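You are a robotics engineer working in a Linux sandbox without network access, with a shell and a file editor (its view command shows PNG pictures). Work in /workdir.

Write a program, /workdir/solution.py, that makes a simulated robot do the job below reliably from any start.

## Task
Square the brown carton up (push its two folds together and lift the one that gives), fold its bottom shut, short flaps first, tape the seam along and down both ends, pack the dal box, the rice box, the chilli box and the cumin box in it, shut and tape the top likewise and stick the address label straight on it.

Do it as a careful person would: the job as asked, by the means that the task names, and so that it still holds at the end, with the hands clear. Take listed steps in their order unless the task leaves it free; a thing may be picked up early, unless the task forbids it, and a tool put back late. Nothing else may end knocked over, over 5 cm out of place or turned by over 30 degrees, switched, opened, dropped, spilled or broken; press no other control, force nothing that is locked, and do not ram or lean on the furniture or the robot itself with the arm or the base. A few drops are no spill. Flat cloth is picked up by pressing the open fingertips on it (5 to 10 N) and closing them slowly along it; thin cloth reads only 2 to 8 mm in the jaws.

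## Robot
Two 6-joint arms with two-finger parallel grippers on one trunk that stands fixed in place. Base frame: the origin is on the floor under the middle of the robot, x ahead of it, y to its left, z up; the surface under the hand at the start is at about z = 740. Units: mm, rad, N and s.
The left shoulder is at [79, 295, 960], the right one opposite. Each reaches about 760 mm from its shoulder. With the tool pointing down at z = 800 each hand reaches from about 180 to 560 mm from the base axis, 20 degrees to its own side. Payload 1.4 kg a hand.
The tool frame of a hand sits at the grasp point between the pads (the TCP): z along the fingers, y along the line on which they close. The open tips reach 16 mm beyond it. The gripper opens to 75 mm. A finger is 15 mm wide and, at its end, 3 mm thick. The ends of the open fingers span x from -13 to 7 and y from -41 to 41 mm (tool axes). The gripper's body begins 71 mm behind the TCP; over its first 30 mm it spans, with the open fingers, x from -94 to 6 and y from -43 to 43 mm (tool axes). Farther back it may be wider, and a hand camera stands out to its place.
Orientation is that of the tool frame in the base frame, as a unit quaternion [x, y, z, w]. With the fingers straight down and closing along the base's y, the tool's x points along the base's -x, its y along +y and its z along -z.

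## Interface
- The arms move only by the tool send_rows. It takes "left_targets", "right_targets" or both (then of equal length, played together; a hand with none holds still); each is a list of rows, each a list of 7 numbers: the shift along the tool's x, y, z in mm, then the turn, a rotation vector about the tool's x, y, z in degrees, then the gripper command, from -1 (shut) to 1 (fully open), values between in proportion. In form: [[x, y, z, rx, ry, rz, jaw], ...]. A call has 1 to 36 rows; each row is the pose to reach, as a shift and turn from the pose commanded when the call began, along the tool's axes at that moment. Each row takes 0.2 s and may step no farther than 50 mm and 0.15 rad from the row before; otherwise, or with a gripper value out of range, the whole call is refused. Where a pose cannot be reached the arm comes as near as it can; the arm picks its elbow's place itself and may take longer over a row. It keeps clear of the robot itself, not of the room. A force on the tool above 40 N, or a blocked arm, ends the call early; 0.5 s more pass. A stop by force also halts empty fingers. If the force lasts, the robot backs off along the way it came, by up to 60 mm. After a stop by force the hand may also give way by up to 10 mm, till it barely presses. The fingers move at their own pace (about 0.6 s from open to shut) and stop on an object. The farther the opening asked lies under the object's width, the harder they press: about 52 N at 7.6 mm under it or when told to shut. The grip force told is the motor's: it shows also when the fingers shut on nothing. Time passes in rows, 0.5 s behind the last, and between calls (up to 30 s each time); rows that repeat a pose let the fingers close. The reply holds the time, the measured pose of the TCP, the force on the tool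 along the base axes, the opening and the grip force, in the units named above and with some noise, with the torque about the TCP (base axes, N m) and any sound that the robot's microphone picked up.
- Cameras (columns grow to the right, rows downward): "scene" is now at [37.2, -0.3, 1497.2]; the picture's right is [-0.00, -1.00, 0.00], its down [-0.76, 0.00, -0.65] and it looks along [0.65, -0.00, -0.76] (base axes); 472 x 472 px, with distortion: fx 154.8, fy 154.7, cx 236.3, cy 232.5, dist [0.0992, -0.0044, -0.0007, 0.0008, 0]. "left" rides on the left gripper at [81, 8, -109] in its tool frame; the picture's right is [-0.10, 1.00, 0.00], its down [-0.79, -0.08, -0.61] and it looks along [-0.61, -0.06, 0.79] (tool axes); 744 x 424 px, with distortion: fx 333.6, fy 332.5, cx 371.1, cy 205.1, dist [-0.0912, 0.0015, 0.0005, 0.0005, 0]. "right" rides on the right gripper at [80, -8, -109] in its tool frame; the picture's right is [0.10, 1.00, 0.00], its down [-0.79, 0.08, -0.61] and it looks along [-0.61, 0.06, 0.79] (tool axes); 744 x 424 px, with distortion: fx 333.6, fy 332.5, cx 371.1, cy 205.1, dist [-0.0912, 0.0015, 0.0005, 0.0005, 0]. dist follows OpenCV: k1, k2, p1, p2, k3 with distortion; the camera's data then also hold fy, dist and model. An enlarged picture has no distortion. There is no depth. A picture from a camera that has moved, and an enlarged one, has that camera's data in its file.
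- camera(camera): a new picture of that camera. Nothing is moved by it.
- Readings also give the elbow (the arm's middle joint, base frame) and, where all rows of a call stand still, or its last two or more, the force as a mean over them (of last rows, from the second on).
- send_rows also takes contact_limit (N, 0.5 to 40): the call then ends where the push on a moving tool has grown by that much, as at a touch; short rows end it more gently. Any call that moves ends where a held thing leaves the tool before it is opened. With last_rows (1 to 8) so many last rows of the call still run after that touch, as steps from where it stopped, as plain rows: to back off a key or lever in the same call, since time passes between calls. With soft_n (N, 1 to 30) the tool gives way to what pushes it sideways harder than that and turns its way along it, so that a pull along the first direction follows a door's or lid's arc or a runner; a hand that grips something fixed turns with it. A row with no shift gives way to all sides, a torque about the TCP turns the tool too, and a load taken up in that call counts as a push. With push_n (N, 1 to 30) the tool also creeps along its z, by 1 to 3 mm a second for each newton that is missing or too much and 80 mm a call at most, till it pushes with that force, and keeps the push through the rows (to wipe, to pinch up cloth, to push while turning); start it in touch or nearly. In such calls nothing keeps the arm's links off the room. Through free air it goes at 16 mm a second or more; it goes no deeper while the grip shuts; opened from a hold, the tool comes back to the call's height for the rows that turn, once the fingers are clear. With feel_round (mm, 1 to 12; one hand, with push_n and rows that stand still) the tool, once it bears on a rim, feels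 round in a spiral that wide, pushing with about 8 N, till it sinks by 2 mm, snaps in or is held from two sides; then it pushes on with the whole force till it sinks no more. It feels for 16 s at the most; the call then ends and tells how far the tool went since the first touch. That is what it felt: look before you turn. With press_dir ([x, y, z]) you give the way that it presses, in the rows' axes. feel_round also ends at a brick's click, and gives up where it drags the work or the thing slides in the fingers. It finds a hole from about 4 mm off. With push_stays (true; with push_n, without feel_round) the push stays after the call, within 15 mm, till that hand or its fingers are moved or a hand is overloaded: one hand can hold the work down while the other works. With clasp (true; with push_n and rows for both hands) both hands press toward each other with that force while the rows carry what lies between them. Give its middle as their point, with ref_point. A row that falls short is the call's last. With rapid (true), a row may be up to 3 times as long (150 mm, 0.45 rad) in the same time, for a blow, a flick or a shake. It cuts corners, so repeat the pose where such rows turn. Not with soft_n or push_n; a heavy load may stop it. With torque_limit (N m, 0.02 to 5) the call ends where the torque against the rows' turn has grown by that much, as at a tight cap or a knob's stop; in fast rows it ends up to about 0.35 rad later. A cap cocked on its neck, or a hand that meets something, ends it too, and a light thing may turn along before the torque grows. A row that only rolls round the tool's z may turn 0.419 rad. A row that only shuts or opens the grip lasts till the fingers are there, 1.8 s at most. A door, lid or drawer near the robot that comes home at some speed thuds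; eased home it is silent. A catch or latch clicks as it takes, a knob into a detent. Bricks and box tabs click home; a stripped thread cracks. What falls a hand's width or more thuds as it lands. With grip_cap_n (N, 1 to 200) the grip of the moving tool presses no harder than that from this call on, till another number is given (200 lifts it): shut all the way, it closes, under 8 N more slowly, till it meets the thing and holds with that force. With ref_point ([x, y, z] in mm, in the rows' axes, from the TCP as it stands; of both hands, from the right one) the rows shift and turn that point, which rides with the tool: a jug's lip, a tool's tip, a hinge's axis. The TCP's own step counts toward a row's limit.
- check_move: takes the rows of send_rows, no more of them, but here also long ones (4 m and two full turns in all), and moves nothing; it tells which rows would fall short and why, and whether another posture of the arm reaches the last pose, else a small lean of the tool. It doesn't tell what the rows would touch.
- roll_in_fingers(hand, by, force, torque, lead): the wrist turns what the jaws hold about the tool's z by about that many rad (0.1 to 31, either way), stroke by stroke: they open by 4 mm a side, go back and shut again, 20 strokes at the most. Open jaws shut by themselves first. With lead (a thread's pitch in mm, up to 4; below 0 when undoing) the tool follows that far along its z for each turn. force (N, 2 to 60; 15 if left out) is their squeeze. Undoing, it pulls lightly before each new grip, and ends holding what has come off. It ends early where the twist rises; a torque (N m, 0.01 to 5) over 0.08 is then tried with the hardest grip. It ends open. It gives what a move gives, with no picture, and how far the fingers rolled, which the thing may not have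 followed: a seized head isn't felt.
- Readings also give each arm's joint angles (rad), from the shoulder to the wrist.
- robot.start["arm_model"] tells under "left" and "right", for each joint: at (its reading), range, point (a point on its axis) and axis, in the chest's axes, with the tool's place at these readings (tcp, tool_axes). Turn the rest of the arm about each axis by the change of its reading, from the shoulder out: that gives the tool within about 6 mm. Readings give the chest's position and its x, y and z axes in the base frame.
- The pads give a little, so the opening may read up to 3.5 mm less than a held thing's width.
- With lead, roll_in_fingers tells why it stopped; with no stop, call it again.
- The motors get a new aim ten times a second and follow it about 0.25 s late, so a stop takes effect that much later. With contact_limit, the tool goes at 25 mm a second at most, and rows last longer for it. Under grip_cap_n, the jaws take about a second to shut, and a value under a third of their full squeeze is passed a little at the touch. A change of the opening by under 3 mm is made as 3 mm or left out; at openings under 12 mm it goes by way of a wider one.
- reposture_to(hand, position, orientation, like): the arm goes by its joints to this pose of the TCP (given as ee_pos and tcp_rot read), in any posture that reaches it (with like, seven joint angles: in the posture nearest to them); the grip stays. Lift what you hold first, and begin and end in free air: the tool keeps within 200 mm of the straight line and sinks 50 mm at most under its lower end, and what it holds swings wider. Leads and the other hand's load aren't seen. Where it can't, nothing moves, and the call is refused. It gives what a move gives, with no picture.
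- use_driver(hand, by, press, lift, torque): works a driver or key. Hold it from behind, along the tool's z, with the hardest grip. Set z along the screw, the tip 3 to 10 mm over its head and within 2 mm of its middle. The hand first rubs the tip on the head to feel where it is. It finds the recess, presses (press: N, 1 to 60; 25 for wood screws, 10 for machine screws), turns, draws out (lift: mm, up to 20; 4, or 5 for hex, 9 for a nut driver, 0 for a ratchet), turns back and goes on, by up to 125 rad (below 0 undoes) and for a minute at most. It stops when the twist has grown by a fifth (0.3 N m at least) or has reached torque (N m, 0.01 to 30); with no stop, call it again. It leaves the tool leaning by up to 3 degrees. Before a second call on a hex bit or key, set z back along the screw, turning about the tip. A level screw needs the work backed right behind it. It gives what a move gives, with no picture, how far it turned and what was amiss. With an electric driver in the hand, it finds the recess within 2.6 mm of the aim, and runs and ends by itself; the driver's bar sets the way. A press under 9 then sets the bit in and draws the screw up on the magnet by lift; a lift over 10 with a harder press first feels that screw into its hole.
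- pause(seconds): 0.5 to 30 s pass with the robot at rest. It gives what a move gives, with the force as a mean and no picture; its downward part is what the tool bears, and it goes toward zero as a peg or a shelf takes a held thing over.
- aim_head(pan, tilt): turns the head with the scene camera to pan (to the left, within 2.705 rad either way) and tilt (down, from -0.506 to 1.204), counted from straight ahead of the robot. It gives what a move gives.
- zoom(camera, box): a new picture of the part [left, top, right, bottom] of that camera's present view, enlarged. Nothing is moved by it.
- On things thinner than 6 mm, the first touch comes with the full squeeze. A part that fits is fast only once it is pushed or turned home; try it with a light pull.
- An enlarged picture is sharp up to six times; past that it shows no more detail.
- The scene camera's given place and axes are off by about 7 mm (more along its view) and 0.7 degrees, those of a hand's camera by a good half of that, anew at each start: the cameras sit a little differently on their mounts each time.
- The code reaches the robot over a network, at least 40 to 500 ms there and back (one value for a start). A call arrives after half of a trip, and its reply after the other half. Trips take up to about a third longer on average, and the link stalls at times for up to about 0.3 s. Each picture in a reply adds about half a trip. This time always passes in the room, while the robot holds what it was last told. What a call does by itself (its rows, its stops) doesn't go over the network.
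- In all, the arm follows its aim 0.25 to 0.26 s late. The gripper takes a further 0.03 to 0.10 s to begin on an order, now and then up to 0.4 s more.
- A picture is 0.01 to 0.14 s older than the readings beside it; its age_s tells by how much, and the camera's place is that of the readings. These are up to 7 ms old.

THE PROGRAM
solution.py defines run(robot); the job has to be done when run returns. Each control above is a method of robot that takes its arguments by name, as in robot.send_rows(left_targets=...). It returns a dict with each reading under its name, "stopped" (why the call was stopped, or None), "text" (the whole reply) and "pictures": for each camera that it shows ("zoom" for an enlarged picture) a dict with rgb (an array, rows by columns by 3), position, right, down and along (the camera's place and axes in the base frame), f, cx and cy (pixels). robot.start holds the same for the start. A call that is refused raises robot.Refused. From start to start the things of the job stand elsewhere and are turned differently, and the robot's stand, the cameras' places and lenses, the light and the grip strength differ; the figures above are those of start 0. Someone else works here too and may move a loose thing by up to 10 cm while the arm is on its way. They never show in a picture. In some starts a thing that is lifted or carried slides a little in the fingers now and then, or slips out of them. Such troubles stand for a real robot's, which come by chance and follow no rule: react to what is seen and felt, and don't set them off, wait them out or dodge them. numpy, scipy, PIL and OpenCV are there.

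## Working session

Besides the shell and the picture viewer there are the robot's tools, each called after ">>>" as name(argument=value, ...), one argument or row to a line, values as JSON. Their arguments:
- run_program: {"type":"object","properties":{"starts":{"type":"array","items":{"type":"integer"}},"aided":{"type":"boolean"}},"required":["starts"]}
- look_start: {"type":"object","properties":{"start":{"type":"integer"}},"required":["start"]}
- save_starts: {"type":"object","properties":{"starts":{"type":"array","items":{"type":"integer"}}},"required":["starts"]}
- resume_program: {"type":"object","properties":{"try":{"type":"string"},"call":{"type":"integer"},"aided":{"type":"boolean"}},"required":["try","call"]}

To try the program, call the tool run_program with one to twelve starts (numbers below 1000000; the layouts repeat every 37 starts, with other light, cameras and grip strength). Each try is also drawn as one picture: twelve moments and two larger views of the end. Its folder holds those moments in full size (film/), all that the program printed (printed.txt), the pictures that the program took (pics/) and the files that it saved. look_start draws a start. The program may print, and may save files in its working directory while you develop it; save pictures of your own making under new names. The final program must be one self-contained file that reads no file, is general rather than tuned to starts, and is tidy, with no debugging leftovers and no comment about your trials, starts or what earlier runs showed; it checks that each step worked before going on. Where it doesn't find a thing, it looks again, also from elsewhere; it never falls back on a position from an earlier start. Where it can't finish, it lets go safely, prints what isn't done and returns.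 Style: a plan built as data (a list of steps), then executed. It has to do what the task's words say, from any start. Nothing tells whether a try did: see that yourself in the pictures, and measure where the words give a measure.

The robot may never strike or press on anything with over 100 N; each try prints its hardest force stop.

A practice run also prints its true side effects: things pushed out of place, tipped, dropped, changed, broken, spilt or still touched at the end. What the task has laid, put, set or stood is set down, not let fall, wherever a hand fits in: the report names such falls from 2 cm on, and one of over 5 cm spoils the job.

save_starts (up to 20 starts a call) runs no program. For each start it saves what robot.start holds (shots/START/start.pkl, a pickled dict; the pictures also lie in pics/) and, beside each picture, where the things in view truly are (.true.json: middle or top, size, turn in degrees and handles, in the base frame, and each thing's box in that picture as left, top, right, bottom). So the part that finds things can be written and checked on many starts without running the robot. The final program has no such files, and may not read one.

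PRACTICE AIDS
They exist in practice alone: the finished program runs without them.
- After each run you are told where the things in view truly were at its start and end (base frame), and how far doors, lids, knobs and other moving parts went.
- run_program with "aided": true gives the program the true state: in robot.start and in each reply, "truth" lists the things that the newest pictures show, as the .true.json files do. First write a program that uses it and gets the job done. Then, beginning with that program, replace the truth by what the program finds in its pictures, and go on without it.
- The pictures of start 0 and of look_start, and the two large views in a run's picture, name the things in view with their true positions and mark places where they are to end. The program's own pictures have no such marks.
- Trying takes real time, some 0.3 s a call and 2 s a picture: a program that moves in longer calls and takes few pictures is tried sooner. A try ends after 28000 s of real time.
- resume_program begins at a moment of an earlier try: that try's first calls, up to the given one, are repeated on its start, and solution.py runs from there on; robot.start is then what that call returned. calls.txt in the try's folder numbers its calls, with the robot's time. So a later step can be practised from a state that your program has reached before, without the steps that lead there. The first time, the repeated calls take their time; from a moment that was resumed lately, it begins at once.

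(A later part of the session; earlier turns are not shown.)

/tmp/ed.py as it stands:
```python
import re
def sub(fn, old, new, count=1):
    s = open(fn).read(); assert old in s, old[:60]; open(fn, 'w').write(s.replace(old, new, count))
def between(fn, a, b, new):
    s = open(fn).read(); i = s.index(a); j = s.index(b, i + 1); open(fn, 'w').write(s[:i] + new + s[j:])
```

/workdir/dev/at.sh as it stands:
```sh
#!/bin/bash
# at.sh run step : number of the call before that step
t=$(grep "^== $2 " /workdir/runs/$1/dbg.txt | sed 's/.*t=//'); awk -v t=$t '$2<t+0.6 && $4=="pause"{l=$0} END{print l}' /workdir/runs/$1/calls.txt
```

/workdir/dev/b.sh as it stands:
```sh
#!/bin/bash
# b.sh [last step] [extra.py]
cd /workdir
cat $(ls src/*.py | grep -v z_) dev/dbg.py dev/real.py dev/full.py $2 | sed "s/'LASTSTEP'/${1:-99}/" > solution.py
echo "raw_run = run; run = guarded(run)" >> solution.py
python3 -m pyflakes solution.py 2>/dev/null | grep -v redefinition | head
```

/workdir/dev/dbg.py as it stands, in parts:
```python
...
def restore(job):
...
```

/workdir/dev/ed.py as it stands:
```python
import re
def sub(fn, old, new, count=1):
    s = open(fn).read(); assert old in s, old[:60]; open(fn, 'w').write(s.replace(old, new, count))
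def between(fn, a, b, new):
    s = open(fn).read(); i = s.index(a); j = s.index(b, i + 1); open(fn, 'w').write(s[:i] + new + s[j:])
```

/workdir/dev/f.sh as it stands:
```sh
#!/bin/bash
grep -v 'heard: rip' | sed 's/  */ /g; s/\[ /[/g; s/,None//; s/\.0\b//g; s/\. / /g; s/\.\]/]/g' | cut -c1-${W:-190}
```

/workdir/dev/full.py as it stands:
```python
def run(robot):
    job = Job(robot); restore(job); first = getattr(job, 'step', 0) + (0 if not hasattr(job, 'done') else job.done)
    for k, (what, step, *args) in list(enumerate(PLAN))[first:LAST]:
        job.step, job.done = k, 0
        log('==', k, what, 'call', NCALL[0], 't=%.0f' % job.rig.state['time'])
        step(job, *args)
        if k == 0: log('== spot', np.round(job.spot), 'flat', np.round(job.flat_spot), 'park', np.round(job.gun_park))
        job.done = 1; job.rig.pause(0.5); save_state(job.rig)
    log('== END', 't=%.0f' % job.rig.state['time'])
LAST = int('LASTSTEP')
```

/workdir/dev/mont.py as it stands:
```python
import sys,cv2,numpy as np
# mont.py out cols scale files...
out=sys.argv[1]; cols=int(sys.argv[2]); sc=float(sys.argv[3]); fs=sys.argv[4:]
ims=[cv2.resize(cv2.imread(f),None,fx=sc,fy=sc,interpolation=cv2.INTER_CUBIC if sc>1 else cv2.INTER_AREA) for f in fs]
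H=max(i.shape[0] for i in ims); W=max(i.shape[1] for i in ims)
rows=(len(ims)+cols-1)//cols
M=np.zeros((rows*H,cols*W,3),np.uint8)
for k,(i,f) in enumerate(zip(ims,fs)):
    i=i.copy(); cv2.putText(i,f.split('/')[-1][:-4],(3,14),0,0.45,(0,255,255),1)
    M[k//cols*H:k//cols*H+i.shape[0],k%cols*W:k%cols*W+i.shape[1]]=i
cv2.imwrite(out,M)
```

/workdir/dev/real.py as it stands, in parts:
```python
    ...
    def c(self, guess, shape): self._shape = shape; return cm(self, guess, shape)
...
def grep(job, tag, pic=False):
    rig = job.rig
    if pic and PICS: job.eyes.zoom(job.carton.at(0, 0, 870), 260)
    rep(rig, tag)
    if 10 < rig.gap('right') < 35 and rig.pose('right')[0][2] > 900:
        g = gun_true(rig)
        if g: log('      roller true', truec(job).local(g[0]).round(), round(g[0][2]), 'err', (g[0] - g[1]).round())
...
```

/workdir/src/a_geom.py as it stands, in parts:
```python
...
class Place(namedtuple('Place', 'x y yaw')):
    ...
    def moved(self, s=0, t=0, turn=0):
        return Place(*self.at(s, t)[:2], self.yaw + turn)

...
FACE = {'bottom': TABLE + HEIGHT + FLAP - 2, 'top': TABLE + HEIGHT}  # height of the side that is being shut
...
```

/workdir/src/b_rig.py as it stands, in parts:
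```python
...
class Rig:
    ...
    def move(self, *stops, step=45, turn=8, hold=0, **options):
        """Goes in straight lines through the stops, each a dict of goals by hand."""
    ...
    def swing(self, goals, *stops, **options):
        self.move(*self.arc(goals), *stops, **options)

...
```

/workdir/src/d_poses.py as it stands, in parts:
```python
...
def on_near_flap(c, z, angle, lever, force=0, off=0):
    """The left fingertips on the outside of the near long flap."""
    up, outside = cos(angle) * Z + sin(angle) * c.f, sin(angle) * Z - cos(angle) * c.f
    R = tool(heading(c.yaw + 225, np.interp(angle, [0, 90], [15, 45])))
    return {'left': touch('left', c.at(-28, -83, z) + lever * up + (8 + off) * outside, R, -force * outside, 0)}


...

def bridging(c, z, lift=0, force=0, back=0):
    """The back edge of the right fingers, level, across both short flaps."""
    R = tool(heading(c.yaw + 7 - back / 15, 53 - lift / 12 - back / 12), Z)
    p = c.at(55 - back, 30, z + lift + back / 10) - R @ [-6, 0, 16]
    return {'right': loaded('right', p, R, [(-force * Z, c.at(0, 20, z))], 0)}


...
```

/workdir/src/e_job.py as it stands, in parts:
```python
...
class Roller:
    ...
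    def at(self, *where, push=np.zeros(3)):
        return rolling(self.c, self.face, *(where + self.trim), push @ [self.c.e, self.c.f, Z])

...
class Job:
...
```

```bash
cd /workdir && cat runs/081_start9/dbg.txt | sed 's/ g0//g' | W=185 dev/f.sh; python3 dev/mont.py v/a.png 4 0.62 $(ls runs/081_start9/pics/*zoom.png | tail -4)
```

```text
restored 928.9 928.9
== 16 fold the short flaps of the top call 0 t=929
span 228 t=938 l tip[439 129 905] e[36 33 20] F[-5 19 9] | r tip[445 -99 907] e[39 -34 22] F[-3 -18 8] i:([460,13,748],92) lw:87.8 ftf:3 btf:-3.7
spread t=949 l tip[312 31 904] e[5 -1 5] F[0 2 0] | r tip[554 2 928] e[-7 0 5] F[-3 -2 1] i:([453,13,748],91) lw:87.8 btf:-9.3
span 168 t=966 l tip[435 97 896] e[10 5 10] F[-1 3 4] | r tip[435 -71 899] e[7 -4 14] F[-2 -4 3] i:([453,13,748],91) lw:87.8 ltf:29.9 rtf:34.1 btf:-4.3
short t=981 l tip[436 74 834] e[13 -10 20] F[-1 0 4] | r tip[439 -49 835] e[13 11 22] F[0 0 4] i:([453,13,748],91) lw:87.8 ltf:103.3 rtf:101 btf:-4.3
bridge t=1002 l tip[433 76 831] e[11 -8 17] F[0 0 2] | r tip[487 54 814] e[26 14 61] F[-3 -1 16] i:([455,22,748],93) ltf:110.8 rtf:102.4 btf:-4.4
== 17 fold the long flaps of the top call 21 t=1006
near t=1014 l tip[405 48 841] e[-7 -10 14] F[-9 4 7] | r tip[499 54 813] e[37 13 60] F[1 -1 15] i:([489,23,748],79) ltf:110.8 rtf:61.2 ftf:8.7 btf:-4.4
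long t=1024 l tip[393 57 796] e[1 1 2] F[0 1 1] | r tip[491 -149 947] e[-1 1 -3] F[0 0 -1] i:([502,-23,748],68) lw:87.8 ltf:84 rtf:61.1 btf:-4.4
long t=1044 l tip[362 -16 828] e[-4 1 -1] F[-2 4 1] | r tip[553 -24 924] e[97 -1 142] F[2 -9 23] i:([450,-19,748],77) ltf:66.4 rtf:61.1 btf:4.1
 ## 1054 stops so far: 1, the hardest at 41 N stopped in row 26 (left hand): th
run_path>.Trouble: a move ended early: stopped in row 26 (left hand): the force on the tool passed its limit at 41 N (the readings are from after the stop); the commanded pose is now th
```

View /workdir/v/a.png

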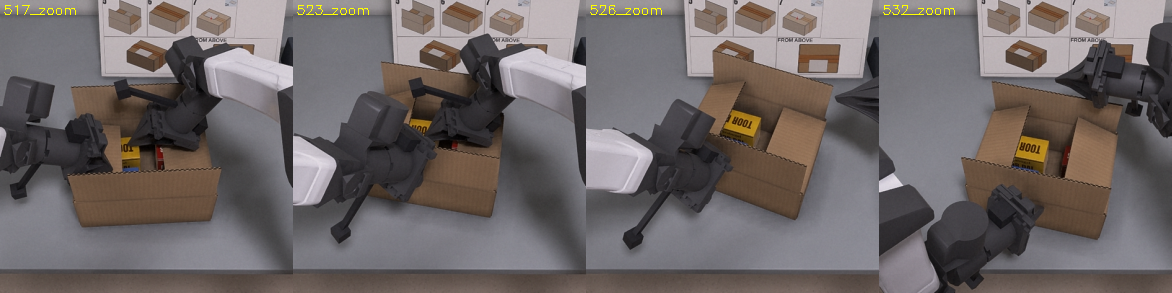

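```bash
cd /workdir && python3 - <<'E'
exec(open('dev/ed.py').read())
J='src/e_job.py'; P='src/d_poses.py'
sub(P,"def bridging(c, z, lift=0, force=0, back=0):","def bridging(c, z, lift=0, force=0, back=0, brace=0):")
sub(P,"[(-force * Z, c.at(0, 20, z))]","[(-force * Z - brace * c.f, c.at(20, 25, z))]")
E
dev/at.sh 081_start9 17; cat > /tmp/x.py <<'E'
def run(robot):
    job = Job(robot); restore(job); rig = job.rig; z = FACE['top']; c = job.carton
    near = lambda *how, s=0: on_near_flap(c.moved(s), z, *how)
    grep(job, 'a')
    rig.move(bridging(c, z, -15, 26), step=8, hold=1); grep(job, 'b', True)
    rig.swing(near(0, 125, 0, 50, s=80), near(0, 64, 0, 12, s=40))
    for a0 in (0, 10, 20, 30, 45, 60):
        rig.move(*[{**near(a, 70, min(a * .7, 7.5), s=40), **bridging(c, z, -15, 26, 0, min(a * .4, 3.5))} for a in range(a0, a0 + 11, 5)], step=12, hold=2)
        grep(job, 'n%d' % a0, a0 in (20, 60))
E
dev/b.sh 99 /tmp/x.py
```

```text
463 1006.1 s pause
```

>>> resume_program(
  try="081_start9",
  call=463,
  aided=true,
)

```text
start 9: the program ran to its end; ended at 1022 s after 12 calls; force stops 0; side effects: kit carton front top is still touched; kit dal is still touched; kit carton left top is still touched; picture: runs/082_start9/film.png
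truly, at the start (base frame, mm): dal box middle [346.0, 324.0, 773.0], turned -54.0 degrees; brown carton inside top [489.0, -52.0, 828.0], turned -110.0 degrees; rice box middle [503.0, 227.0, 773.0], turned 103.0 degrees; chilli box middle [574.0, 116.0, 770.0], turned -179.0 degrees; cumin box middle [598.0, 319.0, 770.0], turned 107.0 degrees; address label middle [731.0, -377.0, 815.0], turned -86.0 degrees; brown carton back bottom flap middle [384.0, -194.0, 752.0], turned to 0.0 degrees (shut 90.0, open 0.0); brown carton right bottom flap middle [375.0, -229.0, 745.0], turned to -0.0 degrees (shut 90.0, open 0.0); brown carton front bottom flap middle [442.0, -35.0, 742.0], turned to 0.0 degrees (shut 90.0, open 0.0); brown carton back wall middle [472.0, -227.0, 752.0], turned to 178.0 degrees (shut 90.0, open 0.0); brown carton left bottom flap middle [458.0, -3.0, 749.0], turned to 0.0 degrees (shut 90.0, open 0.0); brown carton left wall middle [543.0, -35.0, 749.0], turned to 2.0 degrees (shut 90.0, open 0.0); brown carton back top flap middle [560.0, -259.0, 752.0], turned to 0.0 degrees (shut 90.0, open 0.0); brown carton front top flap middle [618.0, -100.0, 742.0], turned to 0.0 degrees (shut 90.0, open 0.0); brown carton left top flap middle [627.0, -66.0, 749.0], turned to 0.0 degrees (shut 90.0, open 0.0); red tape gun middle [481.0, -462.0, 769.0], turned -1.0 degrees
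truly, at the end (base frame, mm): brown carton middle [380.0, 15.0, 792.0], turned 92.0 degrees; dal box middle [502.0, 79.0, 780.0], turned 95.0 degrees; brown carton inside top [467.0, 19.0, 748.0], turned 92.0 degrees; rice box middle [433.0, 77.0, 780.0], turned 95.0 degrees; chilli box middle [507.0, -48.0, 777.0], turned 95.0 degrees; cumin box middle [436.0, -50.0, 777.0], turned 93.0 degrees; address label middle [731.0, -377.0, 815.0], turned -86.0 degrees; brown carton front top flap middle [387.0, 15.0, 886.0], turned to 9.3 degrees (shut 90.0, open 0.0); brown carton back wall middle [554.0, 29.0, 792.0], turned to 92.3 degrees (shut 90.0, open 0.0); brown carton back top flap middle [557.0, 29.0, 886.0], turned to -4.4 degrees (shut 90.0, open 0.0); brown carton right top flap middle [465.0, 106.0, 859.0], turned to 61.9 degrees (shut 90.0, open 0.0); brown carton back bottom flap middle [510.0, 27.0, 742.0], turned to 90.0 degrees (shut 90.0, open 0.0); brown carton left top flap middle [469.0, -60.0, 824.0], turned to 110.8 degrees (shut 90.0, open 0.0); brown carton right bottom flap middle [465.0, 101.0, 745.0], turned to 89.7 degrees (shut 90.0, open 0.0); brown carton right wall middle [462.0, 144.0, 792.0], turned to 87.7 degrees (shut 90.0, open 0.0); brown carton front bottom flap middle [423.0, 17.0, 742.0], turned to 90.0 degrees (shut 90.0, open 0.0)
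truly, parts that move: brown carton back bottom flap turns from 90 (shut) to 0 (open) degrees: 0 at the start, 0 to 90.2 on the way, 90 at the end; brown carton right bottom flap turns from 90 (shut) to 0 (open) degrees: -0 at the start, -0 to 89.9 on the way, 89.7 at the end; brown carton front bottom flap turns from 90 (shut) to 0 (open) degrees: 0 at the start, 0 to 90 on the way, 90 at the end; brown carton back wall turns from 90 (shut) to 0 (open) degrees: 178 at the start, 92.2 to 178 on the way, 92.3 at the end; brown carton left bottom flap turns from 90 (shut) to 0 (open) degrees: 0 at the start, 0 to 0 on the way, 0 at the end; brown carton left wall turns from 90 (shut) to 0 (open) degrees: 2 at the start, 2 to 87.8 on the way, 87.7 at the end; brown carton back top flap turns from 90 (shut) to 0 (open) degrees: 0 at the start, -9.3 to 0 on the way, -4.4 at the end; brown carton front top flap turns from 90 (shut) to 0 (open) degrees: 0 at the start, 0 to 13.8 on the way, 9.3 at the end
```

```bash
cd /workdir && cat runs/082_start9/dbg.txt | sed 's/ g0//g; s/btf.*//; s/lw:[0-9.]*//' | W=185 dev/f.sh; python3 dev/mont.py v/a.png 3 0.8 $(ls runs/082_start9/pics/*zoom.png | tail -3)
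```

```text
restored 1006.1 1006.1
a t=1006 l tip[431 181 945] e[-2 -1 -3] F[0 -1 -1] | r tip[487 54 814] e[26 14 61] F[-2 -1 16] i:([455,22,748],93) ltf:110.9 rtf:61.1 
b t=1009 l tip[431 181 945] e[-2 -1 -2] F[1 -1 -2] | r tip[485 49 805] e[55 46 109] F[-3 0 26] i:([455,22,748],93) ltf:110.8 rtf:61.1 
n0 t=1014 l tip[384 29 919] e[-17 -10 -8] F[-7 1 1] | r tip[483 51 805] e[73 48 109] F[1 -1 26] i:([455,22,748],93) ltf:110.8 rtf:61.1 ftf:8.6 
n10 t=1016 l tip[384 22 912] e[-25 -20 -4] F[-11 2 4] | r tip[483 51 805] e[73 48 109] F[2 0 26] i:([455,22,748],93) ltf:110.8 rtf:61.3 ftf:8.8 
n20 t=1017 l tip[387 18 910] e[-28 -26 8] F[-14 3 8] | r tip[486 51 805] e[76 47 109] F[2 -1 25] i:([458,20,748],94) ltf:110.8 rtf:61.4 ftf:9 
n30 t=1019 l tip[386 11 898] e[-33 -34 11] F[-14 3 9] | r tip[486 51 805] e[76 47 109] F[2 -1 24] i:([458,20,748],94) ltf:110.8 rtf:61.6 ftf:9 
n45 t=1021 l tip[383 7 879] e[-37 -40 17] F[-13 1 8] | r tip[486 51 805] e[76 47 109] F[2 0 25] i:([458,20,748],94) ltf:110.8 rtf:61.7 ftf:9 
n60 t=1022 l tip[389 7 873] e[-29 -40 34] F[-19 6 16] | r tip[495 49 804] e[85 45 109] F[4 -1 25] i:([467,19,748],92) ltf:110.9 rtf:61.9 ftf:9.3 
```

View /workdir/v/a.png

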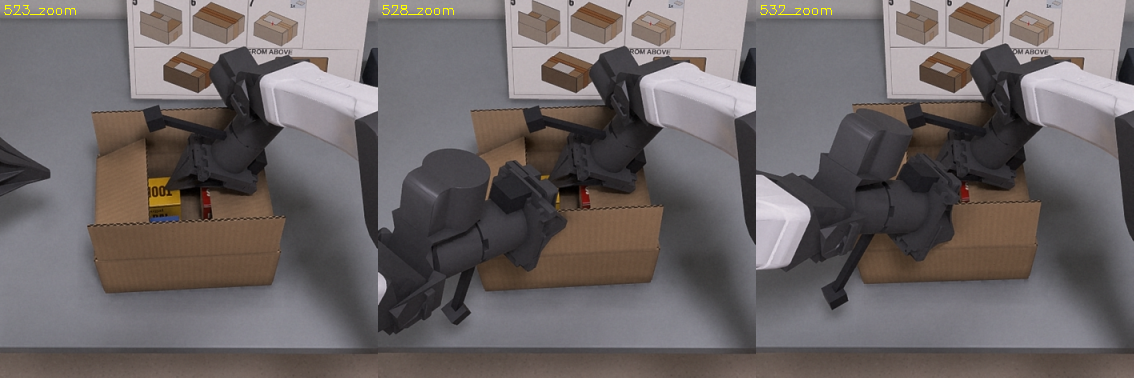

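```bash
cd /workdir && wc -l src/* && cat dev/b.sh
```

```text
  164 src/a_geom.py
   92 src/b_rig.py
  134 src/ba_view.py
   57 src/bb_table.py
   63 src/bc_models.py
  190 src/c_eyes.py
  196 src/d_poses.py
  627 src/e_job.py
 1523 total
#!/bin/bash
# b.sh [last step] [extra.py]
cd /workdir
cat $(ls src/*.py | grep -v z_) dev/dbg.py dev/real.py dev/full.py $2 | sed "s/'LASTSTEP'/${1:-99}/" > solution.py
echo "raw_run = run; run = guarded(run)" >> solution.py
python3 -m pyflakes solution.py 2>/dev/null | grep -v redefinition | head
```

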